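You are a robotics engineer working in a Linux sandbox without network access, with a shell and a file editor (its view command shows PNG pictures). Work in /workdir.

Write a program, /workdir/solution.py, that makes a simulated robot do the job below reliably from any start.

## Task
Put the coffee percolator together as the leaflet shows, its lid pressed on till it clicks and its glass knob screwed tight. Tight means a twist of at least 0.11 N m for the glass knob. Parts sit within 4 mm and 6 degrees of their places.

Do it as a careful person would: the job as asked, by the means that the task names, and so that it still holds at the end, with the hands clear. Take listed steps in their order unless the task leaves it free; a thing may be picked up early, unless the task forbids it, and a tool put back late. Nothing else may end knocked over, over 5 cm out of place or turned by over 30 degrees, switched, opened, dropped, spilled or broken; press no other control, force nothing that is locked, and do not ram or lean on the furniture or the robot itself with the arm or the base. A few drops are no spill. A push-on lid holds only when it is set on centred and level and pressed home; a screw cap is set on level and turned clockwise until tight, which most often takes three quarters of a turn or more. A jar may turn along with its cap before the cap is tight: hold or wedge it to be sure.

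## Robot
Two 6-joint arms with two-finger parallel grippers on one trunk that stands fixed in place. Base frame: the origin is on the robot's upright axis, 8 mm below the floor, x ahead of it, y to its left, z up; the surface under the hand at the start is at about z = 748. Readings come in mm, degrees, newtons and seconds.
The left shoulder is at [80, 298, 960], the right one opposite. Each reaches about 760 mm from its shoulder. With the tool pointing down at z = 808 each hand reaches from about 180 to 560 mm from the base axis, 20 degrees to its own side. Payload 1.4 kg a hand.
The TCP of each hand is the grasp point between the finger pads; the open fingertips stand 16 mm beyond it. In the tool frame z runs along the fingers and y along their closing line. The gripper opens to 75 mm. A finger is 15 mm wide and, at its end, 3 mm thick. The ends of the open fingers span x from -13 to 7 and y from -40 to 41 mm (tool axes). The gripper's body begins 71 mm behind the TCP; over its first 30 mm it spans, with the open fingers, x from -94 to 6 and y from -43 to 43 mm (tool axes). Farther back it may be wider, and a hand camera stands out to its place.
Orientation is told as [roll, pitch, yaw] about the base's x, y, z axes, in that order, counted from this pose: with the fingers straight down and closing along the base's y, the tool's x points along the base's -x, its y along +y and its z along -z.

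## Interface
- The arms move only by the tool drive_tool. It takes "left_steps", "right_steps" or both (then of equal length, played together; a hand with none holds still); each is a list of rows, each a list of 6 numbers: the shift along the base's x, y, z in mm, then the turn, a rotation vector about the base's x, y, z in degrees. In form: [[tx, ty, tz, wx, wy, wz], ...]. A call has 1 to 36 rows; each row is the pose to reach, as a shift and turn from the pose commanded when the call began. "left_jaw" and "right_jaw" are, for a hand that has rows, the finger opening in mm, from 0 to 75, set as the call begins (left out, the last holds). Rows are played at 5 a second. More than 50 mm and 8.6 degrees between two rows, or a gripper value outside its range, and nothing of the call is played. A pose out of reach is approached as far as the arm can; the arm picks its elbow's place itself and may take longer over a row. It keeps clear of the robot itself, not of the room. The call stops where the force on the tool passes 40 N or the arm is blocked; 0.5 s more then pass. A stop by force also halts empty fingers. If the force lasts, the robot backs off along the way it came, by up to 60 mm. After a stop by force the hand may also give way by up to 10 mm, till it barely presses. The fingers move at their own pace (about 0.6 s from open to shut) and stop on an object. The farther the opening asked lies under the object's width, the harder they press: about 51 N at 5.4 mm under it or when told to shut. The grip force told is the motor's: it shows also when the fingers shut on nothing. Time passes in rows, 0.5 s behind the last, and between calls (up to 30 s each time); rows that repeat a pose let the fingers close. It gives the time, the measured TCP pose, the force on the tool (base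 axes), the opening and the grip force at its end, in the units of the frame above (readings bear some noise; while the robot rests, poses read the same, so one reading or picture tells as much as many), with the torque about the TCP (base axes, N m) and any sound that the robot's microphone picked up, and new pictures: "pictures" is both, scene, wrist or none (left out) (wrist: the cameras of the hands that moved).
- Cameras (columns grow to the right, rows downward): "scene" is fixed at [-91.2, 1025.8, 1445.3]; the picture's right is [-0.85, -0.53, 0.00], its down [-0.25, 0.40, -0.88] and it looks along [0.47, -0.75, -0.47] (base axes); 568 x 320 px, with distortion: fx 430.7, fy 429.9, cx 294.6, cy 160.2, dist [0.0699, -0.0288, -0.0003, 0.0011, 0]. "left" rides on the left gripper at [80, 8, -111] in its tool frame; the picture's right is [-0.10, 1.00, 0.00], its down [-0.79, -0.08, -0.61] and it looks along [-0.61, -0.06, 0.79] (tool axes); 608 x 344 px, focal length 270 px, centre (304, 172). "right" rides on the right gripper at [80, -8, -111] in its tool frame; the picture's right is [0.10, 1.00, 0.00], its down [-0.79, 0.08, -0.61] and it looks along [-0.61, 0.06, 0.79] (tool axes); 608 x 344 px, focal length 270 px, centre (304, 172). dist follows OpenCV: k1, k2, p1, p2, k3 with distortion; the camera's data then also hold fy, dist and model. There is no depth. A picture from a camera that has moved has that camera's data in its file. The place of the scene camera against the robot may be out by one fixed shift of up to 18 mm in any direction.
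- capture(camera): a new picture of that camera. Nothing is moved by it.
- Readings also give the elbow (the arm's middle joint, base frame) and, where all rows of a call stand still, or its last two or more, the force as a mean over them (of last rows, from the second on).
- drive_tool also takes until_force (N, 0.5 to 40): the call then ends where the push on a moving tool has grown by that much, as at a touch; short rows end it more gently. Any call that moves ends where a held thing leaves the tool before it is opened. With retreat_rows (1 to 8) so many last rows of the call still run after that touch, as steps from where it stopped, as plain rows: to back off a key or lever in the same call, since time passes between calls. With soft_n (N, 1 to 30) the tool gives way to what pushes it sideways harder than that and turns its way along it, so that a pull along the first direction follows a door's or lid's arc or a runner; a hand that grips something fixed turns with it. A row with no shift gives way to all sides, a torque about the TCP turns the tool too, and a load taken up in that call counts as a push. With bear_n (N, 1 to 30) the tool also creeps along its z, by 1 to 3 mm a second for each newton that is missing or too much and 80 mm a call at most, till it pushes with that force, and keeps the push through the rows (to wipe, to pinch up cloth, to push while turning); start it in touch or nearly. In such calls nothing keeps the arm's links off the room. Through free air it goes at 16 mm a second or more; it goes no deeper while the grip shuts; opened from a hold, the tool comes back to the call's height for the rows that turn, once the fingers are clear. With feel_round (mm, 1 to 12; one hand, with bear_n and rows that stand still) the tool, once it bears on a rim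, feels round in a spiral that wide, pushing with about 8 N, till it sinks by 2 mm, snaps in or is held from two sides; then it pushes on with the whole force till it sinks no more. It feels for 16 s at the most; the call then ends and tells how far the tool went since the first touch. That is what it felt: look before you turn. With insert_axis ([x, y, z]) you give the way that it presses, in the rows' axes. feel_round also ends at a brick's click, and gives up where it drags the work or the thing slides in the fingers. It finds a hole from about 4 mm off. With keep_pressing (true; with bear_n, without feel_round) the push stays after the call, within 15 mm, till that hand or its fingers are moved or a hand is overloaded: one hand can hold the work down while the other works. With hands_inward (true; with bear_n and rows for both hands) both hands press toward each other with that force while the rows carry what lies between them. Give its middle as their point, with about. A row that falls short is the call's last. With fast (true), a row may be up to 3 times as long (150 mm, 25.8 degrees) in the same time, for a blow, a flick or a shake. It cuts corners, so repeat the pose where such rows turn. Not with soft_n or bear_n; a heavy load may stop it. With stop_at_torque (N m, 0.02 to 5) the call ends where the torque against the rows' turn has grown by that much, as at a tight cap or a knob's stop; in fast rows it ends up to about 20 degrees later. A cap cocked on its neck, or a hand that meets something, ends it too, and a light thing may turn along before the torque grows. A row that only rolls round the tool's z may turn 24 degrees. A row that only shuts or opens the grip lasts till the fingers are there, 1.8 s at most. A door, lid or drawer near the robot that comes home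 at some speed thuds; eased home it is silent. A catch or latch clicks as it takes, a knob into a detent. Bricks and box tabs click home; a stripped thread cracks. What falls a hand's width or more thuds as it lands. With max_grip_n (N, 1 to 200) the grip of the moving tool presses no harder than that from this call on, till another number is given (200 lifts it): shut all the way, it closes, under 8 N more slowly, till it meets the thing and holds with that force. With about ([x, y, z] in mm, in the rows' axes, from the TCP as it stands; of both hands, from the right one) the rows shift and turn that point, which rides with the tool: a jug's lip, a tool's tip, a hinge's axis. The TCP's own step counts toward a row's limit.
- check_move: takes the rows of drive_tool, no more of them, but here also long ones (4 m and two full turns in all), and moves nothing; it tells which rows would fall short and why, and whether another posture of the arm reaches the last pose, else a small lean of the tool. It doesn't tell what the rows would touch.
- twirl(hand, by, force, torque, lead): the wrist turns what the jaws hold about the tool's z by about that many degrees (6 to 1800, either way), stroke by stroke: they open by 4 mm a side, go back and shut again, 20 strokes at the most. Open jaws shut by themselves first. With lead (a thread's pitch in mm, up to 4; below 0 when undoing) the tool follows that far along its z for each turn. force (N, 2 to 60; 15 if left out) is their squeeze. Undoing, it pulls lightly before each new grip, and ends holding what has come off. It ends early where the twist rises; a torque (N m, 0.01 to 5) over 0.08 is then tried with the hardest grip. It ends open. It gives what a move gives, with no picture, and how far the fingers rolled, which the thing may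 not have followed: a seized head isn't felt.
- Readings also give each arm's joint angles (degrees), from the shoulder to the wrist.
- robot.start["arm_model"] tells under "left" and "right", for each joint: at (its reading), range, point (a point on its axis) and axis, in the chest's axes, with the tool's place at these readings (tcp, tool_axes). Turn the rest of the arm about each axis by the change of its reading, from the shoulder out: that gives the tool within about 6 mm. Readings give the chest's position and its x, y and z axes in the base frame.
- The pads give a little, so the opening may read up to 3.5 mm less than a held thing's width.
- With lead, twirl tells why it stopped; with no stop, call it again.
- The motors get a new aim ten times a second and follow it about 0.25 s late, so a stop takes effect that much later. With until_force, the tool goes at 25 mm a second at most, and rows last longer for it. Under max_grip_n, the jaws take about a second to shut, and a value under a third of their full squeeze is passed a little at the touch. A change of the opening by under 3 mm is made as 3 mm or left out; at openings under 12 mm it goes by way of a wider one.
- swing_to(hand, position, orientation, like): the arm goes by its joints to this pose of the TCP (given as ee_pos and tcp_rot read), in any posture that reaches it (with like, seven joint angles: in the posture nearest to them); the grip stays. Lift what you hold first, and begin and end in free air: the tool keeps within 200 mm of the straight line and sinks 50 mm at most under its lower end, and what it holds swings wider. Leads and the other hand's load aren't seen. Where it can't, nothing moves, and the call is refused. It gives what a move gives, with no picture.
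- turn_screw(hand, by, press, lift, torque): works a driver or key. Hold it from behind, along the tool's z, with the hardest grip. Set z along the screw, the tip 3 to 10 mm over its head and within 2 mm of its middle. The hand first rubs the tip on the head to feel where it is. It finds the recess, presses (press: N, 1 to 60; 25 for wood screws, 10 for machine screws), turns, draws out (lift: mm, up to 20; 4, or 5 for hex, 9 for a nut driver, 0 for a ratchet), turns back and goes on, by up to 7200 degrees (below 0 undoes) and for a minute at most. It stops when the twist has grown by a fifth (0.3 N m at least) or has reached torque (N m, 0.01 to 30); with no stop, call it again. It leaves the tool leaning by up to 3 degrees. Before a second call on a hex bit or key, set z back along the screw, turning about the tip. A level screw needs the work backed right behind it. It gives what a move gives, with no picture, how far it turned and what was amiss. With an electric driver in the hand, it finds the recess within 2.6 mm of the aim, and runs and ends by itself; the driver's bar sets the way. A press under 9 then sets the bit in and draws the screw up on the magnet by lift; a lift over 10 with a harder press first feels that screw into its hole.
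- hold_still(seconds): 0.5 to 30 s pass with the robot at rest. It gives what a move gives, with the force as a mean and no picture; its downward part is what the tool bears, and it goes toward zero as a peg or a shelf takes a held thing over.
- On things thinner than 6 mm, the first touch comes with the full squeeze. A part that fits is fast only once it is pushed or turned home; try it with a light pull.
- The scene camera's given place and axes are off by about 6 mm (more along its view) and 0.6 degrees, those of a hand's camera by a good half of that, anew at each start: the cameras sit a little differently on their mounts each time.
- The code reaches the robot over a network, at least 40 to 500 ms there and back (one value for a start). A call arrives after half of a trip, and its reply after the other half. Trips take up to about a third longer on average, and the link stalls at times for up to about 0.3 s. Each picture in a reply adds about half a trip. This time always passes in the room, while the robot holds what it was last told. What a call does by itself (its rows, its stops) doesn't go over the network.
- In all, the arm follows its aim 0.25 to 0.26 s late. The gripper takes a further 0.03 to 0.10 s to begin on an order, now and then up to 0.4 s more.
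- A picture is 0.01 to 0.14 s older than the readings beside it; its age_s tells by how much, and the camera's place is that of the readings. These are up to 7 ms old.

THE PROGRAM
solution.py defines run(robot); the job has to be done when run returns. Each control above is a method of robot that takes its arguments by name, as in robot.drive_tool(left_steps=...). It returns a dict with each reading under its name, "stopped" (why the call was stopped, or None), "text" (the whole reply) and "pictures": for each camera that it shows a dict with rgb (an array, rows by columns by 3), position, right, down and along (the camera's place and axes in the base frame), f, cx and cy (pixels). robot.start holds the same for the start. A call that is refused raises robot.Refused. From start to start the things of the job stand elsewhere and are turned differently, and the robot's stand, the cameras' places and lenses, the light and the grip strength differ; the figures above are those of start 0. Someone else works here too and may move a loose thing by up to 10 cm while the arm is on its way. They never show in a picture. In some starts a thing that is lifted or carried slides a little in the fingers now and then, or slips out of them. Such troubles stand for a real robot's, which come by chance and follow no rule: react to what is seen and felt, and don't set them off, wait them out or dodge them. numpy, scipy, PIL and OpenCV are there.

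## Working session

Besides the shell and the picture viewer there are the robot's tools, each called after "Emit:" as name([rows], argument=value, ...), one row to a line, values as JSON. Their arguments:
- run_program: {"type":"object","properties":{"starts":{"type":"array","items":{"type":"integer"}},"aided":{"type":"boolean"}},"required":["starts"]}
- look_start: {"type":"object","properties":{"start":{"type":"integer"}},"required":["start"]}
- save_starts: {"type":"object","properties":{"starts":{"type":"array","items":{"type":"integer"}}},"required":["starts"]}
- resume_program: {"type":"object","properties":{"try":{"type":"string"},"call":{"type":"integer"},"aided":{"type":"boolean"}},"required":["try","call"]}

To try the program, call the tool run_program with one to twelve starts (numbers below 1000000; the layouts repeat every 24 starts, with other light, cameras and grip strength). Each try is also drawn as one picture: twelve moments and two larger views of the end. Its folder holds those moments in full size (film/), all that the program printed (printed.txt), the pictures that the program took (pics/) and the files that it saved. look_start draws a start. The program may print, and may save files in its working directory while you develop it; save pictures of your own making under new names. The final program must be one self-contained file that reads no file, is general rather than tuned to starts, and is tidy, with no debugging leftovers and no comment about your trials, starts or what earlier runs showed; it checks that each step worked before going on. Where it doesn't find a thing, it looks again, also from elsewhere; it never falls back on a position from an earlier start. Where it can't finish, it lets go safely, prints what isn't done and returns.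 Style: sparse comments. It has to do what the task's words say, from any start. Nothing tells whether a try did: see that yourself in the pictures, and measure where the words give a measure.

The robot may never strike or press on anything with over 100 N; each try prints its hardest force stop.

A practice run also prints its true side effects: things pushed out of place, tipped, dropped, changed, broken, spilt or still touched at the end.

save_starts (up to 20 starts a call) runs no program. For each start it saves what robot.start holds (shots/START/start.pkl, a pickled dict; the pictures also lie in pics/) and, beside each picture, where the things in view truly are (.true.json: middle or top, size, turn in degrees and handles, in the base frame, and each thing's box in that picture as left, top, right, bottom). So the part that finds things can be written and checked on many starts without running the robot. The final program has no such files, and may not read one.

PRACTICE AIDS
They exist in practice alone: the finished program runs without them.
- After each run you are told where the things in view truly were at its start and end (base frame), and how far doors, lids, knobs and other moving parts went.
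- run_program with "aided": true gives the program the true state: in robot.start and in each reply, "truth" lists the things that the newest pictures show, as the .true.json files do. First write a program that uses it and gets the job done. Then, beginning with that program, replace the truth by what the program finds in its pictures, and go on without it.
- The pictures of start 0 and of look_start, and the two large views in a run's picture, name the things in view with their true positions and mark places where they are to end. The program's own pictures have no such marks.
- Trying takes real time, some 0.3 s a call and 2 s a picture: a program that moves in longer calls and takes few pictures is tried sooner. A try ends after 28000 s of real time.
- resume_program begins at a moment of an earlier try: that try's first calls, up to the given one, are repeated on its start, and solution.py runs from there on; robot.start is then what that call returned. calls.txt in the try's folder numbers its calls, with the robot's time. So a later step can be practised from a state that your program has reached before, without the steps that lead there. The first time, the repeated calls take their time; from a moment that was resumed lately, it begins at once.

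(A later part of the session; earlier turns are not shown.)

```bash
cd /workdir && cat mod/30_see.py mod/40_scene.py
```

```text
# ---------------------------------------------------------------- seeing

def ramp(x, low, high):
    return np.clip((x - low) / (high - low), 0, 1)


@dataclass(eq=False)
class Station:
    """Where a picture was taken from: joint readings, a correction of the tool's pose, and how large that may be."""
    arm: Limb
    q: np.ndarray
    fix: np.ndarray = field(default_factory=lambda: np.zeros(6))
    slack: tuple = (0.5, 0.5, 0.5, 0.1, 0.1, 0.1)

    def frames(self):
        return chain(self.arm.side, self.q, self.arm.errors)

    def camera(self):
        return self.frames()[6] @ motion(self.fix) @ self.arm.mount


class View:
    """A hand camera's picture."""

    def __init__(self, reply, arm, other):
        picture = reply["pictures"][arm.name]
        self.rgb, self.f = picture["rgb"], picture["f"]
        self.centre = np.array([picture["cx"], picture["cy"]]) - 0.5
        self.arm, self.opening = arm, reply[arm.name + "_opening"]
        self.station = Station(arm, solve_joints(arm.side, camera_pose(picture) @ inv(arm.told_mount))[0])
        self.other = Station(other, other.read_joints(reply))
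        self.other_opening = reply[other.name + "_opening"]
        rgb = self.rgb.astype("f4")
        grey = rgb.mean(2, keepdims=True)
        self.image = cv2.GaussianBlur(2 * rgb - grey, (0, 0), 0.5)
        self.light = cv2.GaussianBlur(grey, (0, 0), 3) + 20
        self.update()

    def update(self):
        self.X = self.station.camera()
        blocked = np.zeros(self.rgb.shape[:2], "u1")
        beside = inv(self.X) @ self.other.frames()[6]
        pieces = [apply(inv(self.arm.mount), piece) for piece in hand_pieces(self.opening)[:-1]]
        pieces += [apply(beside, piece) for piece in hand_pieces(self.other_opening) + list(CAMERA_PIECES)]
        for piece in pieces:
            if piece[:, 2].min() > 5:
                cv2.fillConvexPoly(blocked, cv2.convexHull(self.project(piece).round().astype("i4")), 1)
        blocked[[0, -1]] = blocked[:, [0, -1]] = 1
        self.clear = cv2.dilate(blocked, np.ones((7, 7), "u1")) == 0

    @property
    def tool(self):
        return self.X @ inv(self.arm.mount)

    def shift(self, by):
        """Takes the picture to have been made that far from where the readings say, and only roughly there."""
        self.station.fix[:3] += by @ self.tool[:3, :3]
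        self.station.slack = (5, 5, 5, 0.3, 0.3, 0.3)
        self.update()

    def project(self, points):
        return self.centre + self.f * points[..., :2] / np.maximum(points[..., 2:], 1)

    def pixels(self, points):
        return self.project(apply(inv(self.X), points))

    def index(self, uv):
        rows, columns = self.clear.shape
        return np.clip(uv[..., 1] + 0.5, 0, rows - 1).astype(int), np.clip(uv[..., 0] + 0.5, 0, columns - 1).astype(int)

    def without(self, things):
        """The clear pixels that none of these things covers."""
        covered = np.zeros(self.clear.shape, "u1")
        for thing in things:
            rings = apply(inv(self.X) @ thing.X, thing.shape.hull).reshape(-1, 18, 3)
            for pair in np.concatenate([rings[:-1], rings[1:]], 1):
                if pair[:, 2].min() > 5:
                    cv2.fillConvexPoly(covered, cv2.convexHull(self.project(pair).round().astype("i4")), 1)
        return self.clear & (cv2.dilate(covered, np.ones((5, 5), "u1")) == 0)

    def tint(self):
        """Warmth, greenness and brightness."""
        r, g, b = np.log(cv2.GaussianBlur(self.rgb.astype("f4"), (0, 0), 0.9) + 6).transpose(2, 0, 1)
        return np.dstack([r - b, g - (r + b) / 2, (r + g + b) / 3])

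    @cached_property
    def layers(self):
        """Edge strength in eight directions, then how well each of the parts' colours fits."""
        smooth = cv2.GaussianBlur(self.image, (0, 0), 0.6)
        gx, gy = (cv2.Sobel(smooth, -1, *order, scale=1 / 8) / self.light[..., None] for order in ((1, 0), (0, 1)))
        xx, yy, xy = (cv2.GaussianBlur(p.mean(2), (0, 0), 0.7) for p in (gx * gx, gy * gy, gx * gy))
        total = xx + yy + 0.014 ** 2
        edges = [np.maximum(((xx - yy) * np.cos(a) + 2 * xy * np.sin(a)) / total, 0) ** 2 for a in np.arange(8) * np.pi / 4]
        edges = [e - cv2.blur(e, (21, 21)) for e in edges]
        return (np.array(edges + self.colours()) * 127).astype("i1")

    def colours(self):
        warm, green, bright = cv2.split(self.tint() - self.arm.table_tint)
        rough = np.sqrt(cv2.GaussianBlur((bright - cv2.GaussianBlur(bright, (0, 0), 3)) ** 2, (0, 0), 1.5))
        blue = ramp(-warm, 0.2, 0.4) * ramp(-green, 0.03, 0.06)
        gold = ramp(warm, 0.15, 0.3) * ramp(green, 0.01, 0.05)
        red = ramp(warm, 0.1, 0.3) * ramp(-green, 0.06, 0.14)
        grey = ramp(-warm, 0.03, 0.08) * ramp(warm, -0.32, -0.24) * ramp(bright, -1.3, -0.9)
        wire = ramp(-abs(warm + 0.05), -0.2, -0.12) * ramp(rough, 0.02, 0.06) * ramp(bright, -1.1, -0.7)
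        table = ramp(-abs(warm - 0.01), -0.075, -0.045) * ramp(-abs(green), -0.03, -0.018) * ramp(bright, -0.7, -0.5)
        return [blue, gold, red, grey, wire, table * ramp(-rough, -0.08, -0.04)]

    def on_plane(self, height):
        """Where each pixel's ray meets a level plane."""
        rows, columns = self.clear.shape
        uv = grid(np.arange(rows), np.arange(columns))[:, ::-1]
        rays = np.c_[(uv - self.centre) / self.f, np.ones(len(uv))] @ self.X[:3, :3].T
        reach = (height - self.X[2, 3]) / np.minimum(rays[:, 2:], -1e-3)
        return (self.X[:3, 3] + rays * reach).reshape(rows, columns, 3)

    def match(self, Z, points, tangents, sigma, contrast=0.04):
        """Ties model edges, placed by Z in the camera's frame, to the nearest edges of the picture."""
        x = apply(Z, points)
        uv = self.project(x)
        along = unit(self.project(apply(Z, points + 0.1 * tangents)) - uv)
        normal = along[:, ::-1] * (1, -1)
        offsets = span(round(12 * sigma) / 4 + 0.75, 0.25)
        lines = uv[:, None] + normal[:, None] * offsets[:, None]
        values = sum(cv2.remap(self.image, (lines + along[:, None] * k).astype("f4"), None, cv2.INTER_LINEAR,
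                               borderMode=cv2.BORDER_REPLICATE) for k in (-1.5, -0.5, 0.5, 1.5)) / 4
        slope = norm(values[:, 4:] - values[:, :-4], axis=2) / 3 ** 0.5 / self.light[self.index(uv)][:, None]
        before, middle, after, offsets = slope[:, :-2], slope[:, 1:-1], slope[:, 2:], offsets[3:-3]
        merit = (middle > before) * (middle >= after) * middle ** 2 / (middle ** 2 + contrast ** 2)
        merit *= np.exp(-0.5 * (offsets / sigma) ** 2)
        best = np.arange(len(uv)), merit.argmax(1)
        bend = np.minimum(before[best] - 2 * middle[best] + after[best], -1e-6)
        gap = offsets[best[1]] + np.clip(0.125 * (before[best] - after[best]) / bend, -0.2, 0.2)
        pull = np.c_[normal, -(normal * x[:, :2]).sum(1) / x[:, 2]] * (self.f / x[:, 2:]) @ Z[:3, :3]
        J = np.c_[pull, np.cross(points, pull) * RAD]
        weight = merit[best] / (1 + merit[best].sum() / 30) / max(sigma, 0.8) ** 2
        return Sighting(self.station, Z, J.T @ (J * weight[:, None]), J.T @ (weight * gap), merit[best].mean(), len(uv))

    def shows(self, thing, points, others):
        Z = inv(self.X) @ thing.X
        x = apply(Z, points)
        seen = self.clear[self.index(self.project(x))] & (x[:, 2] > 20)
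        for other in others:
            if other is not thing and seen.any():
                seen[seen] = ~other.shape.hides(apply(inv(other.X) @ thing.X, points[seen]), (inv(other.X) @ self.X)[:3, 3])
        return seen

    def outline(self, thing, others):
        eye = (inv(thing.X) @ self.X)[:3, 3]
        points, tangents = thing.shape.edges(eye, 2.5 * norm(eye - thing.shape.height * UP) / self.f)
        seen = self.shows(thing, points, others)
        return points[seen], tangents[seen], seen.mean()

    def sight(self, thing, sigma, others=()):
        points, tangents, share = self.outline(thing, others)
        if len(points) < 8:
            return None
        sighting = self.match(inv(self.X) @ thing.X, points, tangents, sigma)
        sighting.thing, sighting.share = thing, share
        ray = points.mean(0) - inv(sighting.Z)[:3, 3]
        sighting.loosen(np.r_[ray, 0, 0, 0] * thing.shape.rough / norm(points.std(0)))
        return sighting

    def rater(self, thing, others):
        """A function that rates changes of the thing's pose by the edges and colour in the picture."""
        Z = inv(self.X) @ thing.X
        points, tangents, _ = self.outline(thing, others)
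        points, tangents = (a[::1 + len(points) // 160] for a in (points, tangents))
        slant = bearing(self.project(apply(Z, points + 0.1 * tangents)) - self.project(apply(Z, points)))
        skin = thing.shape.skin
        skin = skin[self.shows(thing, skin, others) & ~thing.shape.hides(skin, inv(Z)[:3, 3])]
        layer = np.r_[np.round(slant / 22.5 + 4).astype(int) % 8, np.full(len(skin), thing.shape.colour)]
        weights = np.r_[np.full(len(points), 1 / (len(points) + 20)), np.full(len(skin), 0.15 / (len(skin) + 5))]
        spots = np.c_[np.vstack([points, skin]), np.ones(len(layer))].astype("f4")

        def rate(changes):
            rows, columns = self.index(self.project(spots @ (Z @ changes)[:, :3].transpose(0, 2, 1).astype("f4")))
            return (self.layers[layer, rows, columns] * self.clear[rows, columns]) @ weights / 127
        return rate

    def votes(self, shape, places, clear):
        """For an upright shape at each place: sums and counts of its edges, its colour and table around it."""
        sums = np.zeros((2, 3, len(places)))
        into = inv(self.X).astype("f4")
        middle = apply(into, places + shape.height / 2 * UP)
        margin = self.f * shape.radius / np.maximum(middle[:, 2:], 1)
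        near = (middle[:, 2] > 50) & (norm(middle, axis=1) < 620) & (abs(self.project(middle) - self.centre) < self.centre + margin).all(1)
        eye = self.X[:3, 3] - places
        bins = (norm(eye[:, :2], axis=1) // 30) * 100 + np.clip(eye[:, 2] // 30, 0, 99)
        for key in np.unique(bins[near]):
            chosen = np.flatnonzero(near & (bins == key))
            points, tangents, skin, around = shape.pattern(key // 100 * 30 + 15, key % 100 * 30 + 15)
            facing = bearing(eye[chosen])
            axes = np.stack([direction(facing), direction(facing + 90), np.tile(UP, (len(chosen), 1))], 1) @ into[:3, :3].T
            origin = apply(into, places[chosen])[:, None]
            uv = self.project(origin + points @ axes)
            slant = bearing(self.project(origin + (points + 0.1 * tangents) @ axes) - uv)
            groups = ((uv, np.round(slant / 22.5 + 4).astype(int) % 8), (self.project(origin + skin @ axes), shape.colour),
                      (self.project(origin + around @ axes), TABLE))
            for k, (spots, layer) in enumerate(groups):
                rows, columns = self.index(spots)
                seen = clear[rows, columns] / max(rows.shape[1], 1)
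                sums[:, k, chosen] = (self.layers[layer, rows, columns] * seen).sum(1) / 127, seen.sum(1)
        return sums * np.minimum(330 / norm(middle, axis=1), 1) ** 2


@dataclass(eq=False)
class Sighting:
    """The normal equations of a thing's pose in one picture, about the pose Z."""
    station: Station
    Z: np.ndarray
    H: np.ndarray
    b: np.ndarray
    quality: float
    count: int
    thing: Thing = None
    share: float = 1.0
    misfit: float = 0.0

    def loosen(self, error):
        """Allows for an error of the pose of about this size and direction."""
        pull = self.H @ error
        self.H, self.b = self.H - np.outer(pull, pull) / (1 + pull @ error), self.b - pull * (self.b @ error) / (1 + pull @ error)


def adjust(sightings, table, arms=(), slack=1.0, doubt=np.inf):
    """One least-squares step for the things, the stations and the given arms. Returns the table's height."""
    things, stations = (list(dict.fromkeys(getattr(s, key) for s in sightings)) for key in ("thing", "station"))
    slots, size = {}, 1
    for block in things + stations + list(arms):
        width = 42 if block in arms else 6
        slots[block], size = np.arange(size, size + width), size + width
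    H, b = np.zeros((size, size)), np.zeros(size)

    def add(where, J, weight, pull):
        H[np.ix_(where, where)] += J.T @ weight @ J
        b[where] += J.T @ pull

    H[0, 0] = 1e-3 if arms else 1e9
    for thing in things:
        if thing.on_table:
            thing.expected[2, 3] = table
        weight = inv(thing.spread @ thing.spread.T)
        J = np.c_[np.eye(6), [0, 0, -thing.on_table, 0, 0, 0]]
        add(np.r_[slots[thing], 0], J, weight, weight @ twist(inv(thing.X) @ thing.expected))
    for station in stations:
        weight = np.diag((np.array(station.slack) * slack) ** -2)
        add(slots[station], np.eye(6), weight, -weight @ station.fix)
    for arm in arms:
        add(slots[arm], np.eye(42), LINK_ERROR_WEIGHTS, -LINK_ERROR_WEIGHTS @ arm.errors)
    frames = {station: station.frames() for station in stations}
    for s in sightings:
        station, links = s.station, frames[s.station]
        error = twist(inv(links[6] @ motion(station.fix) @ station.arm.mount @ s.Z) @ s.thing.X)
        pull = s.b - s.H @ error
        s.misfit = pull @ np.linalg.solve(s.H + 1e-3 * np.eye(6), pull) + norm(station.fix / station.slack / slack) ** 2
        where, J = [slots[s.thing], slots[station]], [np.eye(6), -carry(links[6], s.thing.X)]
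        if station.arm in arms:
            where.append(slots[station.arm])
            J += [-carry(link, s.thing.X) for link in links]
        trust = 1 / (1 + s.misfit / doubt)
        add(np.concatenate(where), np.hstack(J), s.H * trust, pull * trust)
    step = np.linalg.solve(H, b)
    for thing in things:
        thing.X = thing.X @ motion(step[slots[thing]])
    for station in stations:
        station.fix = station.fix + step[slots[station]]
    for arm in arms:
        arm.errors = arm.errors + step[slots[arm]]
    return table + step[0]


def fit(views, things, table, others=(), sigmas=(2, 1.5, 1, 0.8, 0.8), slack=1.0):
    """Draws the things onto their edges in the views."""
    sightings = []
    for sigma in sigmas:
        sightings = [s for view in views for thing in things if (s := view.sight(thing, sigma, [*things, *others]))]
        adjust(sightings, table, slack=slack)
        for view in views:
            view.X = view.station.camera()
    return sightings


def seek(views, thing, others=()):
    """Moves the thing to its best pose within its slack, by sampling ever closer round the best ones."""
    raters = [view.rater(thing, others) for view in views]
    random = np.random.default_rng(0)
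    steps = random.normal(size=(3000, 6)) * random.uniform(0.2, 1.4, (3000, 1))
    for spread in (0.3, 0.15, 0.08, 0):
        steps[:, 5] = 0
        moves = steps * thing.slack
        changes = np.tile(np.eye(4), (len(steps), 1, 1))
        changes[:, :3, :3] = Rotation.from_rotvec(moves[:, 3:], degrees=True).as_matrix()
        changes[:, :3, 3] = moves[:, :3] + thing.pivot * (UP - changes[:, :3, 2])
        scores = np.mean([rate(changes) for rate in raters], 0) - 0.008 * (steps ** 2).sum(1)
        best = steps[np.argsort(-scores)[:50]]
        steps = np.vstack([best, np.repeat(best, 24, 0) + spread * random.normal(size=(1200, 6)) * random.random((1200, 6))])
    thing.X = thing.X @ changes[scores.argmax()]


def quality(sightings, thing):
    own = [s for s in sightings if s.thing is thing]
    return sum(s.quality * s.count for s in own) / (sum(s.count for s in own) + 3)


def fit_mount(views):
    """Finds where a camera truly sits on its hand, from the outline of the fingers."""
    arm = views[0].arm
    given = inv(arm.mount)
    Z = given
    ends = list(zip(FINGER_EDGE[:-1], FINGER_EDGE[1:], (10, 8, 8, 6, 8, 1, 3, 8, 10, 14, 14)))
    points = np.vstack([a + (np.arange(n)[:, None] + 0.5) / n * (b - a) for a, b, n in ends])
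    tangents = np.vstack([np.tile(unit(b - a), (n, 1)) for a, b, n in ends])
    J = carry(np.eye(4), arm.mount)
    weight = J.T @ np.diag(np.array([3, 3, 3, 0.3, 0.3, 0.3]) ** -2.0) @ J
    for sigma in (10, 8, 6, 4, 3, 2, 2, 1.5, 1, 1, 0.8):
        found = [view.match(Z, (points + (0, view.opening / 2, 0)) * flip, tangents * flip, sigma, 0.2)
                 for view in views for flip in ((1, 1, 1), (1, -1, 1))]
        pull = sum(s.b for s in found) + weight @ twist(inv(Z) @ given)
        Z = Z @ motion(np.linalg.solve(sum(s.H for s in found) + weight, pull))
    arm.mount = inv(Z)


def fit_table_tint(views, table):
    """The commonest warm tint in the middle of the work area is the table's."""
    samples = []
    for view in views:
        inside = (abs(view.on_plane(table)[..., :2] - (480, 20)) < (190, 240)).all(2)
        samples.append(view.tint()[inside & view.clear])
    samples = np.vstack(samples)
    samples = samples[(samples[:, 0] > -0.05) & (samples[:, 2] > np.percentile(samples[:, 2], 90) - 0.5)]
    tint = np.median(samples, 0)
    for width in (0.1, 0.05, 0.03):
        tint = np.median(samples[abs(samples[:, 0] - tint[0]) < width], 0)
    views[0].arm.table_tint = tint


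def likeness(views, shape, places, others=()):
    """How well an upright shape at each of the places fits the views, from 0 to about 1."""
    sums, counts = sum(view.votes(shape, places, view.without(others)) for view in views)
    edges, colour, around = np.maximum(sums, 0) / (counts + 0.15)
    return 2 * edges * (0.05 + 0.95 * colour) * (0.3 + 0.7 * around)


def likely_places(views, shape, places):
    """Those places at which at least one view, and a fair share of all, shows the shape's colour."""
    hits, seen = np.zeros((2, len(places)))
    for view in views:
        at = view.index(view.pixels(places + shape.skin.mean(0)))
        size = int(shape.radius * 1.3) | 1
        hits += view.clear[at] & (cv2.blur(view.layers[shape.colour].astype("u1"), (size, size))[at] > 15)
        seen += view.clear[at]
    return places[hits > 0.3 * seen]


def peaks(places, scores, count, apart):
    found = []
    scores = scores.copy()
    while len(found) < count and len(scores) and scores.max() > 0:
        found.append(places[scores.argmax()])
        scores[norm(places - found[-1], axis=1) < apart] = 0
    return found


# ---------------------------------------------------------------- the table and what is on it

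AREA_LOW, AREA_HIGH = np.array([180, -520]), np.array([940, 520])
CELL = 5
HANDLE = np.array([(70, 0, 119), (85, 0, 119), (100, 0, 105), (100, 0, 90), (100, 0, 75), (100, 0, 60), (85, 0, 42), (70, 0, 42)])
SPOUT = np.array([(-62, 0, 130), (-68, 0, 136), (-60, 5, 136), (-60, -5, 136)])
POSTS = {POT: [(0, 60, 152), (75, 13, 128), (97, 13, 128), (-66, 17, 143)], STEM: [(0, 34, 10), (0, 12, 160)],
         LID: [(0, 57, 15), (0, 35, 22), (0, 13, 39)], PLATE: [(0, 46, 3), (0, 11, 15)]}
IMPOSSIBLE = 1000


class Scene:
    def __init__(self, arms):
        self.arms = arms
        self.table = 742.0
        self.things = {}
        self.sightings = []
        self.handle = 0.0
        self.crown_top = POT_HEIGHT
        self.bare = np.zeros((AREA_HIGH - AREA_LOW) // CELL, bool)
        self.room = np.zeros(self.bare.shape)

    def others(self, shape):
        return [thing for thing in self.things.values() if thing.shape is not shape]

    def places(self, step):
        return grid(*(np.arange(low, high, step) for low, high in zip(AREA_LOW, AREA_HIGH)), [self.table])

    def refine(self, doubts=(20, 20)):
        for doubt in doubts:
            self.table = adjust(self.sightings, self.table, self.arms, doubt=doubt)

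    def spot_alone(self, view, shape):
        """Finds a coloured part in a single view whose place is only roughly known."""
        places = likely_places([view], shape, self.places(5))
        for place in peaks(places, likeness([view], shape, places), 1, 0):
            ray = place + shape.height / 2 * UP - view.X[:3, 3]
            places = place + grid(span(12, 2), span(12, 2), span(0.12, 0.03)) @ np.array([(1, 0, 0), (0, 1, 0), ray])
            scores = likeness([view], shape, places)
            thing = Thing(shape, pose(places[scores.argmax()]), (30, 30, 20, 3, 3, 1), False)
            found = fit([view], [thing], self.table, sigmas=(4, 3, 2, 2, 1.5, 1, 0.8), slack=0.01)
            if scores.max() > 0.2 and quality(found, thing) > 0.5 and found[0].share > 0.6:
                return found
        return []

    def calibrate(self, views):
        """Finds the arms' errors from the coloured parts, seen from several places."""
        self.sightings = []
        for shape in (POT, LID, FILTER, RING):
            found = [s for view in views for s in self.spot_alone(view, shape)]
            groups = [[s for s in found if norm(s.thing.foot - lead.thing.foot) < 50] for lead in found]
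            group = max(groups, key=len, default=[])
            if len(group) > 1:
                thing = Thing(shape, pose(np.mean([s.thing.foot for s in group], 0)))
                for s in group:
                    s.thing = thing
                self.sightings += group
        self.refine((1e5, 1e3, 100, 20, 20))
        for view in views:
            view.update()

    def search(self, views, shape, places):
        """The best match of a shape standing at one of the places: its score, the thing and its sightings."""
        others = self.others(shape)
        for other in others:
            if other.on_table:
                places = places[norm((places - other.foot)[:, :2], axis=1) > shape.radius + other.shape.radius - 8]
        places = likely_places(views, shape, places)
        best = (0, None)
        for place in peaks(places, likeness(views, shape, places, others), 3, 15):
            close = place + grid(span(3, 1), span(3, 1), [0])
            scores = likeness(views, shape, close, others)
            if scores.max() > best[0]:
                best = scores.max(), close[scores.argmax()]
        if best[1] is None:
            return 0, None, []
        thing = Thing(shape, pose(best[1]))
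        return best[0], thing, fit(views, [thing], self.table, others, (2, 1.5, 1, 0.8), slack=1.0)

    def find(self, views, shape, near=None, reach=0, enough=0.22):
        """Looks for a part on the table, everywhere or around a place, and notes where it is."""
        places = self.places(3) if near is None else grid(span(reach, 2), span(reach, 2), [0]) + (*near[:2], self.table)
        score, thing, found = self.search(views, shape, places)
        say('  find', shape.name, score, thing and thing.foot, thing and quality(found, thing))  # DEV
        if score <= enough:
            return None
        self.things[shape] = thing
        return found

    def learn(self, sightings, views):
        self.sightings += [s for s in sightings if s.quality > 0.5 and s.thing.shape not in (SPRING, KNOB)]
        self.refine()
        for view in views:
            view.update()

    def find_handle(self, views):
        angles = np.arange(0, 360, 3)
        pot = self.things[POT]
        spots = np.array([apply(pose(pot.foot, (0, 0, angle)), np.vstack([HANDLE, SPOUT])) for angle in angles])
        scores = np.zeros(len(angles))
        for view in views:
            at = view.index(view.pixels(spots))
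            blue = view.layers[BLUE][at] / 127 - view.layers[TABLE][at] / 127 - 0.3
            scores += (blue * view.without(self.things.values())[at]).sum(1)
        self.handle = angles[scores.argmax()]

    def map_table(self, views):
        """Notes where bare table was seen or a part stands, and how far each place is from anything else."""
        places = self.places(CELL)
        bare = self.bare.ravel()
        for view in views:
            at = view.index(view.pixels(places))
            steep = unit(view.X[:3, 3] - places)[:, 2] > 0.5
            bare |= view.clear[at] & steep & (view.layers[TABLE][at] > 80)
        for thing in self.things.values():
            bare |= norm((places - thing.foot)[:, :2], axis=1) < thing.shape.radius + 9
        closed = cv2.morphologyEx(self.bare.astype("u1"), cv2.MORPH_CLOSE, np.ones((3, 3), "u1"))
        self.room = cv2.distanceTransform(np.pad(closed, 1), cv2.DIST_L2, 5)[1:-1, 1:-1] * CELL

    def room_at(self, points):
        cells = np.clip(np.round((points[..., :2] - AREA_LOW) / CELL).astype(int), 0, np.array(self.room.shape) - 1)
        return self.room[cells[..., 0], cells[..., 1]]

    def posts_of(self, shape, foot, turn=0):
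        """A part as upright cylinders: x, y, radius and top."""
        own = POSTS.get(shape, [(0, shape.radius, shape.height + 2)]) + [(0, 25, self.crown_top)] * (shape is POT)
        return np.array([(*(foot + away * direction(self.handle + turn))[:2], r, self.table + z) for away, r, z in own])

    def posts(self, but=()):
        posts = [self.posts_of(shape, thing.foot) for shape, thing in self.things.items() if shape not in but]
        return np.vstack([(0, 0, 90, 1500), *posts])

    def strangeness(self, points):
        """A cost for points that are low over places which are not bare."""
        return 4 * np.sqrt(((points[:, 2] < self.table + 55) & (self.room_at(points) == 0)).sum())


def gap_to(points, posts):
    aside = np.hypot(points[:, :1] - posts[:, 0], points[:, 1:2] - posts[:, 1]) - posts[:, 2]
    return np.maximum(aside, points[:, 2:] - posts[:, 3]).min()


def nearness(gap):
    return max(14 - gap, 0) ** 2 / 2 + IMPOSSIBLE * (gap < 3)
```

```bash
cd /workdir && cat mod/50_plan.py mod/60_job.py
```

```text
# ---------------------------------------------------------------- planning

FINGERTIP = np.array([6.8, 0, 15.5])
BACK = pose((0, 0, -55))
PITCHES = np.r_[15:45:3, 45:54:1.5, 54:60:0.75, 60:80:3]
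STEM_TIP, TUBE_TOP, NECK_TOP, WALL = 161.0, 129.0, 180.0, 54.0
RELAY_COST = 45


@dataclass
class Handling:
    """How a part is gripped, and the heights of its foot as it meets what is in the pot, is let go and sits."""
    grips: tuple
    width: float
    force: float
    steepest: float
    meets: float
    let_go: float
    sits: float
    jaw: float = 0


HANDLING = {
    POT: Handling((128,), 16, 200, 0, 0, 0, 0),
    STEM: Handling((128,), 12, 40, 54, 150, 4, 4),
    SPRING: Handling((7, 11), 15, 15, 50, STEM_TIP, 122, 70),
    BASKET: Handling((18, 26), 15, 40, 50, STEM_TIP, 118, 90),
    FILTER: Handling((13, 22), 22, 30, 45, STEM_TIP, 108, 93),
    PLATE: Handling((5, 7), 22, 40, 50, STEM_TIP, 137, 130),
    LID: Handling((22, 27), 26, 40, 36, 150, 142, 142),
    RING: Handling((2,), 42, 200, 50, NECK_TOP, 176, 162, jaw=36.5),
    KNOB: Handling((3.5, 8), 41, 25, 36, NECK_TOP, 178, 170.1),
}


def filled(pieces):
    points = np.vstack([(piece[:, None] * s + piece * (1 - s)).reshape(-1, 3) for piece in pieces for s in (0.17, 0.33, 0.5)])
    return thinned(np.vstack([*pieces, points]))


def thinned(points):
    return points[np.unique(np.round(points / 14), axis=0, return_index=True)[1]]


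@lru_cache
def hand_points(opening):
    return filled([*hand_pieces(opening), *CAMERA_PIECES, grid((-80, -8), (-36, 36), (-275, -200))])


def forearm_points(arm, X):
    elbow, wrist = (frame[:3, 3] for frame in chain(arm.side, solve_joints(arm.side, X)[0])[2:4])
    aside = 30 * direction(bearing(wrist - elbow) + 90)
    return np.vstack([np.linspace(elbow, wrist, 10) - 35 * UP + side * aside for side in (-1, 0, 1)])


def strain(arm, X):
    """A cost for poses near or past the arm's limits."""
    errors = arm.errors.reshape(7, 6)
    q = solve_joints(arm.side, shifted(X, -errors[0, :3]))[0] - (errors[:6, 3:] * JOINT_AXES).sum(1)
    stretch = solve_joints(arm.side, X)[1] - np.clip(direction(q[..., 0]) @ errors[0, :3], -8, 3)
    camera = (X @ arm.mount)[..., :3, 3] - errors[0, :3]
    past = np.max([np.maximum(JOINT_LOW - q, q - JOINT_HIGH).max(-1) * 4, stretch - FULL_STRETCH, 200 - stretch,
                   np.minimum(TRUNK_FRONT - camera[..., 0], TRUNK_TOP - camera[..., 2])], 0)
    return np.maximum(past + 24, 0) ** 2 / 40 + IMPOSSIBLE * (past > 0)


def grasp_pose(place, heading, pitch):
    X = tool_pose((0, 0, 0), heading, pitch)
    return shifted(X, place - apply(X, FINGERTIP) - 1.5 * direction(heading))


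def sweep(points, *poses):
    steps = [between(A, B, s) for A, B in zip(poses, poses[1:])
             for s in np.linspace(0, 1, 2 + int(distance(A, B) / 25))[1:]]
    return np.vstack([apply(X, points) for X in steps])


def way_up(arm, X, points, posts, level):
    """The cost and end of the best straight way from X to where the hand and its load are above this level."""
    rise = level - apply(X, points)[:, 2].min()
    if rise <= 0:
        return 0, X
    inward = bearing(arm.root - X[:3, 3])
    options = []
    for back, aside in [(0, 0), *product((25, 60, 100, 160), (0, -50, 50))]:
        end = shifted(X, rise * UP + back * direction(inward + aside))
        cost = 3 * strain(arm, end) + back / 50
        if cost < IMPOSSIBLE:
            cost += nearness(gap_to(sweep(points, X, end), posts))
        options.append((cost, end))
        if cost < 4:
            break
    return min(options, key=first)


def route(scene, arm, start, goal, points, heights=(), but=()):
    """The cost and poses of a way that leads over everything, or at one of the given heights if that is clear."""
    posts = scene.posts(but)
    options = []
    for level in (*np.add(scene.table, heights), max(posts[1:, 3].max(initial=0), scene.table + 160) + 30):
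        (up, A), (down, B) = (way_up(arm, X, points, posts, level) for X in (start, goal))
        across = sweep(points, A, B)
        cost = up + down + nearness(gap_to(across, posts) - 4) + scene.strangeness(across) + (level - scene.table) / 30
        options.append((cost, [X for X in (A, B) if X is not start and X is not goal] + [goal]))
    return min(options, key=first)


def work_costs(arm, shape, pot_foot):
    """For each pitch, the cost of putting the part into a pot that stands there."""
    handling = HANDLING[shape]
    X = pose(pot_foot + handling.grips[0] * UP, (0, 0, bearing(pot_foot - arm.root))) @ UPRIGHT_GRASPS
    costs = sum(strain(arm, shifted(X, height * UP)) for height in (handling.let_go, max(handling.meets, STEM_TIP) + 32))
    return costs + IMPOSSIBLE * (PITCHES > handling.steepest)


UPRIGHT_GRASPS = np.array([grasp_pose(np.zeros(3), 0, pitch) for pitch in PITCHES])


@dataclass(eq=False)
class Grasp:
    arm: Arm
    X: np.ndarray
    pitch: int
    height: float
    cost: float
    points: np.ndarray
    pull: np.ndarray = None


def grasps(scene, shape, foot):
    """All ways to get at a part that stands there, cheapest first. A plate too far off is pulled in by its edge."""
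    options = reaches(scene, shape, foot, HANDLING[shape].grips)
    if shape is PLATE and not options:
        inward = direction(bearing(min((arm.root - foot for arm in scene.arms), key=norm)))
        options = reaches(scene, shape, foot + 40 * inward, (3,))
        for grasp in options:
            grasp.pull = 55 * inward
            grasp.points = np.vstack([grasp.points, grasp.points + grasp.pull])
            grasp.cost += 2 * RELAY_COST
    return options


def reaches(scene, shape, foot, heights):
    handling = HANDLING[shape]
    approach = thinned(np.vstack([hand_points(handling.width + 22) - (0, 0, back) for back in (0, 22, 44, 66)]))
    options = []
    for arm, aside, height, side in product(scene.arms, span(60, 12), heights, (-WALL, WALL) if shape is POT else (0,)):
        heading = bearing(foot - arm.root) + aside
        poses = pose(foot + height * UP + side * direction(heading + 90), (0, 0, heading)) @ UPRIGHT_GRASPS
        costs = (abs(PITCHES - (40 if shape in (POT, STEM) else 24)) / 6) ** 1.5 + (aside / 25) ** 2
        costs += 2 * np.maximum(strain(arm, poses), strain(arm, poses @ BACK))
        costs += 3 * (height - handling.grips[0]) + max(-arm.side * foot[1], 0) / 30
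        if shape is POT:
            costs += IMPOSSIBLE * (abs(np.cos((heading - scene.handle) * RAD)) < 0.55)
        for pitch in np.flatnonzero(costs < IMPOSSIBLE):
            X = poses[pitch]
            points = np.vstack([apply(X, approach), forearm_points(arm, X)])
            camera = apply(X, CAMERA_PIECES[0])[:, 2].min() - scene.table
            cost = costs[pitch] + max(10 - camera, 0) ** 2 / 4 + IMPOSSIBLE * (camera < 1) + scene.strangeness(points)
            options.append(Grasp(arm, X, pitch, height, cost, points[points[:, 2] < max(scene.table + 230, X[2, 3])]))
    return sorted(options, key=lambda grasp: grasp.cost)


def best_grasp(options, shape, posts, pot_foot=None):
    """The cheapest grasp among the posts, and its cost. Given the pot's place, it must also serve to put the part in."""
    best, work = (IMPOSSIBLE, None), {}
    for grasp in options:
        cost = grasp.cost
        if cost >= best[0]:
            break
        if pot_foot is not None:
            if grasp.arm not in work:
                work[grasp.arm] = work_costs(grasp.arm, shape, pot_foot)
            cost += work[grasp.arm][grasp.pitch]
        if cost < best[0]:
            best = min(best, (cost + nearness(gap_to(grasp.points, posts)), grasp), key=first)
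    return best


class Outlook:
    """Rates how hard the rest of the job would be with one thing standing elsewhere."""

    def __init__(self, scene, moved):
        self.scene, self.moved = scene, moved
        self.parts = [shape for shape in PARTS if shape in scene.things or shape is moved]
        self.options, self.posts = {}, {}
        for i, shape in enumerate(self.parts):
            self.posts[shape] = scene.posts([moved, *self.parts[:i + 1]])
            if shape is not moved:
                options = grasps(scene, shape, scene.things[shape].foot)
                for grasp in options:
                    grasp.cost += min(nearness(gap_to(grasp.points, self.posts[shape])), 2 * RELAY_COST)
                self.options[shape] = sorted(options, key=lambda grasp: grasp.cost)

    def reach_cost(self, places):
        near, far = np.sort([norm((places - arm.root)[..., :2], axis=-1) for arm in self.scene.arms], 0)
        cost = np.maximum(abs(near - 420) - 50, 0) ** 2 / 300
        return cost + np.maximum(far - 540, 0) ** 2 / 600 * (self.moved is POT)

    def cost(self, foot, turn=0):
        own = self.scene.posts_of(self.moved, foot, turn)
        pot_foot = foot if self.moved is POT else self.scene.things[POT].foot
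        total = self.reach_cost(foot)
        for shape in self.parts:
            if shape is self.moved:
                return total + best_grasp(grasps(self.scene, shape, foot), shape, self.posts[shape], pot_foot)[0]
            direct = best_grasp(self.options[shape], shape, own, pot_foot)[0]
            total += direct if direct < RELAY_COST else min(direct, RELAY_COST + best_grasp(self.options[shape], shape, own)[0], 300)
        return total

    def free_places(self, count):
        places, posts = self.scene.places(10), self.scene.posts([self.moved])
        gap = (norm(places[:, None, :2] - posts[:, :2], axis=2) - posts[:, 2]).min(1) - self.moved.radius
        room = self.scene.room_at(places) - self.moved.radius
        costs = self.reach_cost(places) + np.maximum(70 - gap, 0) ** 2 / 100 + np.maximum(45 - room, 0) ** 2 / 60
        return peaks(places, (gap > 14) * (room > 8) / (1 + costs), count, 25 if self.moved is POT else 50)


def stand_for(outlook, start, hold):
    """The best place to set down a held thing: its cost, the poses that lead to just above it, and the turn."""
    scene, shape, arm, Z = outlook.scene, hold.shape, hold.arm, hold.Z
    held = start @ Z
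    body = np.vstack([shape.hull, apply(pose(turn=(0, 0, scene.handle - bearing(held[:3, 0]))), np.vstack([HANDLE, SPOUT]))])
    points = np.vstack([hand_points(HANDLING[shape].width + 22), apply(Z, body if shape is POT else shape.hull)])
    posts, options = scene.posts([shape]), []
    for foot in outlook.free_places(40 if shape is POT else 8):
        later = None
        for aside in (0, -20, 20, -40, 40):
            heading = bearing(foot - arm.root) + aside
            X, turn = pose(foot + 14 * UP, (0, 0, heading)) @ inv(Z), heading - bearing(held[:3, 0])
            near = np.vstack([apply(shifted(X, -14 * UP), points), apply(X @ BACK, hand_points(50))])
            cost = strain(arm, X) + nearness(gap_to(near, posts)) + scene.strangeness(near) + abs(aside) / 20
            if cost < IMPOSSIBLE:
                later = outlook.cost(foot, turn) if later is None or shape is POT else later
                options.append((cost + later + norm(foot - held[:3, 3]) / 60, X, turn))
    best = (3 * IMPOSSIBLE, None, 0)
    for cost, X, turn in sorted(options, key=first)[:40]:
        if cost < best[0]:
            way, poses = route(scene, arm, start, X, points, (14, 60), [shape])
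            best = min(best, (cost + way, poses, turn), key=first)
    return best


def looking_at(arm, target, heading, pitch, away):
    X = tool_pose((0, 0, 0), heading, pitch)
    return shifted(X, target - apply(X @ arm.mount, away * unit(np.array([0, -0.12, 1]))))


def hands_gap(points, others):
    return cKDTree(others).query(points, distance_upper_bound=200)[0].min()


def lookout(scene, arm, target, busy, heading_of_other):
    """A pose from which this arm sees the target well and from the side, clear of the other hand's points."""
    points, posts, busy = hand_points(75), scene.posts(), thinned(busy)
    options = []
    for aside, pitch, away in product(span(45, 15), (20, 30, 40), (250, 280, 320, 370, 430)):
        heading = bearing(target - arm.root) + aside
        X = looking_at(arm, target, heading, pitch, away)
        cost = strain(arm, X) + away / 20 + abs(pitch - 27) / 5 + abs(aside) / 20 + 20 * np.cos((heading - heading_of_other) * RAD) ** 2
        if cost < min(options, key=first, default=[IMPOSSIBLE])[0]:
            cost += nearness(gap_to(apply(X, points), posts) - 12) + nearness(hands_gap(apply(X, points), busy) - 35)
        options.append((cost, X))
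    return min(options, key=first)[1]


# ---------------------------------------------------------------- handling things on the table

SURVEY = ((-35, 250, 1005, 5, 0), (-38, 400, 1005, 15, 0), (-5, 400, 1005, 15, 0), (-20, 440, 990, 20, -20))
SEARCH_ORDER = (POT, LID, FILTER, RING, BASKET, PLATE, STEM, KNOB, SPRING)
POT_WEIGHT = 4.5


class Hold:
    """A part between the shut fingers. Z is its pose in the tool frame."""

    def __init__(self, arm, thing, tool, height):
        self.arm, self.shape, self.height, self.taken_at = arm, thing.shape, height, arm.tool
        seen = inv(tool) @ thing.X
        x, y, z = apply(seen, height * UP)
        aside = np.sign(y) * WALL * (self.shape is POT)
        self.Z = pose((x, aside, z), (0, np.arctan2(seen[0, 2], seen[2, 2]) / RAD, 0)) @ pose(-height * UP)
        self.as_taken = self.Z

    @property
    def foot(self):
        return self.Z[:3, 3]

    @property
    def support(self):
        return (self.foot, POT_WEIGHT * UP) if self.shape is POT else None

    @property
    def firm(self):
        return 2 < self.arm.opening < HANDLING[self.shape].width + 3

    @property
    def rising(self):
        """How the shoulder alone moves the part, for each mm of height."""
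        lever = self.arm.levers(self.arm.q, self.foot)[:3, 1]
        return lever / lever[2]

    def tool_for(self, foot, turn=0, lean=0):
        return pose(foot, (0, 0, bearing(foot - self.arm.root) + turn)) @ pose(turn=(0, -lean, 0)) @ inv(self.Z)


class Worker:
    def __init__(self, robot):
        self.body = Body(robot)
        self.arms = [Arm(name, self.body) for name in ("left", "right")]
        self.scene = Scene(self.arms)
        self.hold = None

    def other(self, arm):
        return self.arms[arm is self.arms[0]]

    def look(self, arm):
        view = View(self.body.call("capture", camera=arm.name), arm, self.other(arm))
        log('view', arm.name, self.body.reply, [(a.errors.copy(), a.mount, a.table_tint) for a in self.arms], self.scene.table)  # DEV
        return view

    def bulk(self, arm, jaw=None):
        points = hand_points(round(max(arm.opening, jaw or 0)))
        if self.hold and self.hold.arm is arm:
            points = np.vstack([points, apply(self.hold.Z, self.hold.shape.hull)])
        return points

    def make_room(self, arm, poses, jaw=None):
        other = self.other(arm)
        needed = np.vstack([sweep(self.bulk(arm, jaw), arm.tool, *poses), forearm_points(arm, poses[-1])])
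        taken = np.vstack([apply(other.tool, self.bulk(other)), forearm_points(other, other.tool)])
        if hands_gap(taken, needed) < 35 and not (self.hold and self.hold.arm is other):
            self.park(other)

    def leave_pot(self, arm):
        pot = self.scene.things.get(POT)
        if pot and norm((arm.tool[:3, 3] - pot.foot)[:2]) < 40:
            rise = self.scene.posts_of(POT, pot.foot)[:, 3].max() + 15 - apply(arm.tool, self.bulk(arm))[:, 2].min()
            goals = [shifted(arm.tool, by * UP) for by in np.arange(rise, 0, -8)]
            if goals := [goal for goal in goals if arm.joints_for(goal) is not None]:
                arm.move(goals[0], step=12, free=False)

    def travel(self, arm, goal, jaw=None, then=()):
        if distance(arm.tool, goal) > 12:
            self.leave_pot(arm)
            cost, poses = route(self.scene, arm, arm.tool, goal, self.bulk(arm, jaw))
            if cost > 100: say('  route cost', arm.name, cost)  # DEV
            self.make_room(arm, [*poses, *then], jaw)
            arm.move(*poses, jaw=jaw)

    def park(self, arm):
        home = tool_pose((270, 350 * arm.side, 1000), 8 * arm.side, 8)
        if distance(arm.tool, home) > 25:
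            self.leave_pot(arm)
            arm.move(*route(self.scene, arm, arm.tool, home, self.bulk(arm))[1])

    def survey(self, wanted, swing=0):
        """Looks over the table with both hands, finds the wanted things and, from them, the arms' errors."""
        scene, views = self.scene, []
        for arm in self.arms:
            self.park(arm)
        for arm in self.arms:
            arm.move(tool_pose((290, 300 * arm.side, 1000), 0, 4), jaw=75)
            own = [self.look(arm)]
            for angle, away, height, pitch, aside in SURVEY:
                place = arm.root + away * direction((angle + swing) * arm.side) + height * UP
                arm.move(tool_pose(place, (angle + swing + aside) * arm.side, pitch), jaw=0)
                own.append(self.look(arm))
            arm.move(tool_pose((270, 350 * arm.side, 1000), 8 * arm.side, 8), jaw=40)
            own.append(self.look(arm))
            if not scene.sightings:
                fit_mount(own)
                for view in own:
                    view.update()
                fit_table_tint(own, scene.table)
            views += own
        fresh = not scene.sightings
        for _ in range(2 * fresh):
            scene.calibrate(views)
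        known, scene.things = scene.things, {}
        for shape in SEARCH_ORDER:
            if shape in wanted and (found := scene.find(views, shape)):
                scene.sightings = [s for s in scene.sightings if not (fresh and s.thing.shape is shape)]
                scene.learn(found, views)
        scene.things = {**known, **scene.things}
        if POT not in scene.things:
            raise Setback("the pot was not found")
        scene.find_handle(views)
        scene.map_table(views)
        say('table', scene.table, 'handle', scene.handle, truth(self, POT))  # DEV

    def close_in(self, shape, grasp, jaw):
        """Brings the fingers to a part on the table by sight. Returns the part and the tool's pose as seen."""
        scene, arm, noted = self.scene, grasp.arm, self.scene.things[shape]
        say(shape.name, arm.name, 'cost', grasp.cost, 'pitch', PITCHES[grasp.pitch], 'h', grasp.height, 't', self.body.reply['clock'])  # DEV
        self.travel(arm, grasp.X @ BACK, jaw, then=[grasp.X])
        thing, views = Thing(shape, noted.X, (3, 3, 2.5, 0.3, 0.3, 1), False), []
        for step in range(5):
            views[1:] = [self.look(arm)]
            found = fit(views, [thing], scene.table, scene.others(shape), slack=0.7) if step else []
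            if quality(found[-1:], thing) < 0.5:
                views, thing = views[-1:], Thing(shape, thing.X, thing.slack, False)
                seek(views, thing, scene.others(shape))
                found = fit(views, [thing], scene.table, scene.others(shape), slack=0.7)
            goal = shifted(grasp.X, thing.foot - noted.foot) @ inv(motion(views[-1].station.fix))
            error = apply(goal, FINGERTIP) - apply(arm.tool, FINGERTIP)
            show(views[-1], [thing], 'pick')  # DEV
            say(' pick', qs(found), thing.foot - noted.foot, error)  # DEV
            if quality(found[-1:], thing) < 0.45:
                scene.things.pop(shape)
                raise Setback(f"the {shape.name} is not where it was")
            if abs(error).max() < 1.5 or step == 4:
                return thing, views[-1].tool
            if step == 0:
                arm.move(goal @ pose((0, 0, -30)), shifted(goal, 4 * UP), step=15)
            arm.nudge(goal, FINGERTIP, (1.2, 1.2, 1, 1.5, 1.5, 5))
            views[1:] = [self.look(arm)]

    def lift(self, arm, thing, tool, height, by):
        handling = HANDLING[thing.shape]
        arm.grip(handling.jaw, handling.force)
        self.hold = Hold(arm, thing, tool, height)
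        say(' grip', arm.opening, self.body.reply[arm.name + '_grasp_force'])  # DEV
        if self.hold.firm:
            arm.move(shifted(arm.tool, by), step=8, push=self.hold.support, free=False)
        if not self.hold.firm:
            raise Setback(f"the fingers missed the {thing.shape.name}")
        return self.hold

    def take(self, shape, grasp):
        thing, tool = self.close_in(shape, grasp, HANDLING[shape].width + 22)
        self.scene.things.pop(shape)
        return self.lift(grasp.arm, thing, tool, grasp.height, 14 * UP + 3 * direction(bearing(grasp.arm.root - thing.foot)))

    def let_go(self, gap=12):
        arm, shape = self.hold.arm, self.hold.shape
        self.hold = None
        arm.play([arm.q])
        arm.grip(HANDLING[shape].width + gap)

    def set_down(self, tool):
        hold = self.hold
        hold.arm.move(shifted(tool, 3 * UP), step=6, push=hold.support, free=False)
        hold.arm.move(shifted(tool, -1.5 * UP), step=3, free=False)
        foot = apply(hold.arm.tool, hold.foot)
        self.let_go(22)
        self.scene.things[hold.shape] = Thing(hold.shape, pose((*foot[:2], self.scene.table)))
        hold.arm.move(hold.arm.tool @ BACK, step=15)

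    def confirm(self, arm, shape):
        scene, views = self.scene, [self.look(arm)]
        thing = Thing(shape, scene.things[shape].X, (5, 5, 2, 0.3, 0.3, 1), False)
        seek(views, thing, scene.others(shape))
        found = fit(views, [thing], scene.table, scene.others(shape), slack=0.3)
        show(views[-1], [thing], 'confirm')  # DEV
        say(' confirm', qs(found), thing.foot - scene.things[shape].foot, truth(self, shape))  # DEV
        if quality(found, thing) < 0.5:
            raise Setback(f"the {shape.name} did not end up where it was put")
        scene.things[shape] = Thing(shape, pose((*thing.foot[:2], scene.table)))

    def pull_in(self, shape, grasp):
        arm = grasp.arm
        grasp.X = shifted(grasp.X, 2 * UP)
        self.close_in(shape, grasp, 0)
        touching = shifted(arm.tool, -3 * UP)
        arm.move(touching, shifted(touching, grasp.pull), step=6, push=(FINGERTIP, -3 * UP))
        arm.move(arm.tool @ BACK, step=15)
        self.scene.things[shape].X = shifted(self.scene.things[shape].X, grasp.pull)
        self.confirm(arm, shape)

    def rearrange(self, shape, gain):
        """Stands a thing elsewhere if that makes the rest of the job easier by at least this much."""
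        scene, thing = self.scene, self.scene.things[shape]
        effort, grasp = best_grasp(grasps(scene, shape, thing.foot), shape, scene.posts([shape]))
        if grasp is None:
            return False
        if grasp.pull is not None:
            self.pull_in(shape, grasp)
            return True
        arm, outlook = grasp.arm, Outlook(scene, shape)
        now = outlook.cost(thing.foot)
        say('rearrange?', shape.name, now, effort)  # DEV
        if now < gain or now < gain + effort / 2 + stand_for(outlook, shifted(grasp.X, 14 * UP), Hold(arm, thing, grasp.X, grasp.height))[0]:
            return False
        hold = self.take(shape, grasp)
        cost, poses, turn = stand_for(outlook, arm.tool, hold)
        if poses is None:
            raise Setback(f"there is no room for the {shape.name}")
        say(' stand', cost, (poses[-1] @ hold.Z)[:3, 3], turn, len(poses))  # DEV
        self.make_room(arm, poses)
        arm.move(*poses, step=25, push=hold.support)
        scene.handle += turn * (shape is POT)
        self.set_down(shifted(poses[-1], -14 * UP))
        self.confirm(arm, shape)
        return True

    def clear_way(self, shape, options):
        """Moves aside one part that is in the way of the best grasp."""
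        scene = self.scene
        grasp = best_grasp(options, shape, scene.posts([shape, *PARTS]))[1]
        return grasp is not None and any(
            gap_to(grasp.points, scene.posts_of(other.shape, other.foot)) < 10 and self.rearrange(other.shape, 20)
            for other in scene.others(shape) if other.shape is not POT)

    def fetch(self, shape):
        scene = self.scene
        for _ in range(6):
            options = grasps(scene, shape, scene.things[shape].foot)
            cost, grasp = best_grasp(options, shape, scene.posts([shape]), scene.things[POT].foot)
            if cost < RELAY_COST + 15 or not (self.clear_way(shape, options) or self.rearrange(shape, 20)):
                if grasp is not None:
                    return self.take(shape, grasp)
                break
        raise Setback(f"the {shape.name} is out of reach")

    def free_hands(self):
        """Puts back what is held, and leaves the hand open."""
        hold = self.hold
        if hold is None:
            return
        pot = self.scene.things.get(POT)
        in_pot = [pot is not None and norm((X[:3, 3] - pot.foot)[:2]) < 40 for X in (hold.taken_at, hold.arm.tool)]
        if hold.firm and not in_pot[0]:
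            self.travel(hold.arm, shifted(hold.taken_at, 14 * UP))
            self.set_down(hold.taken_at)
        else:
            self.let_go()
```

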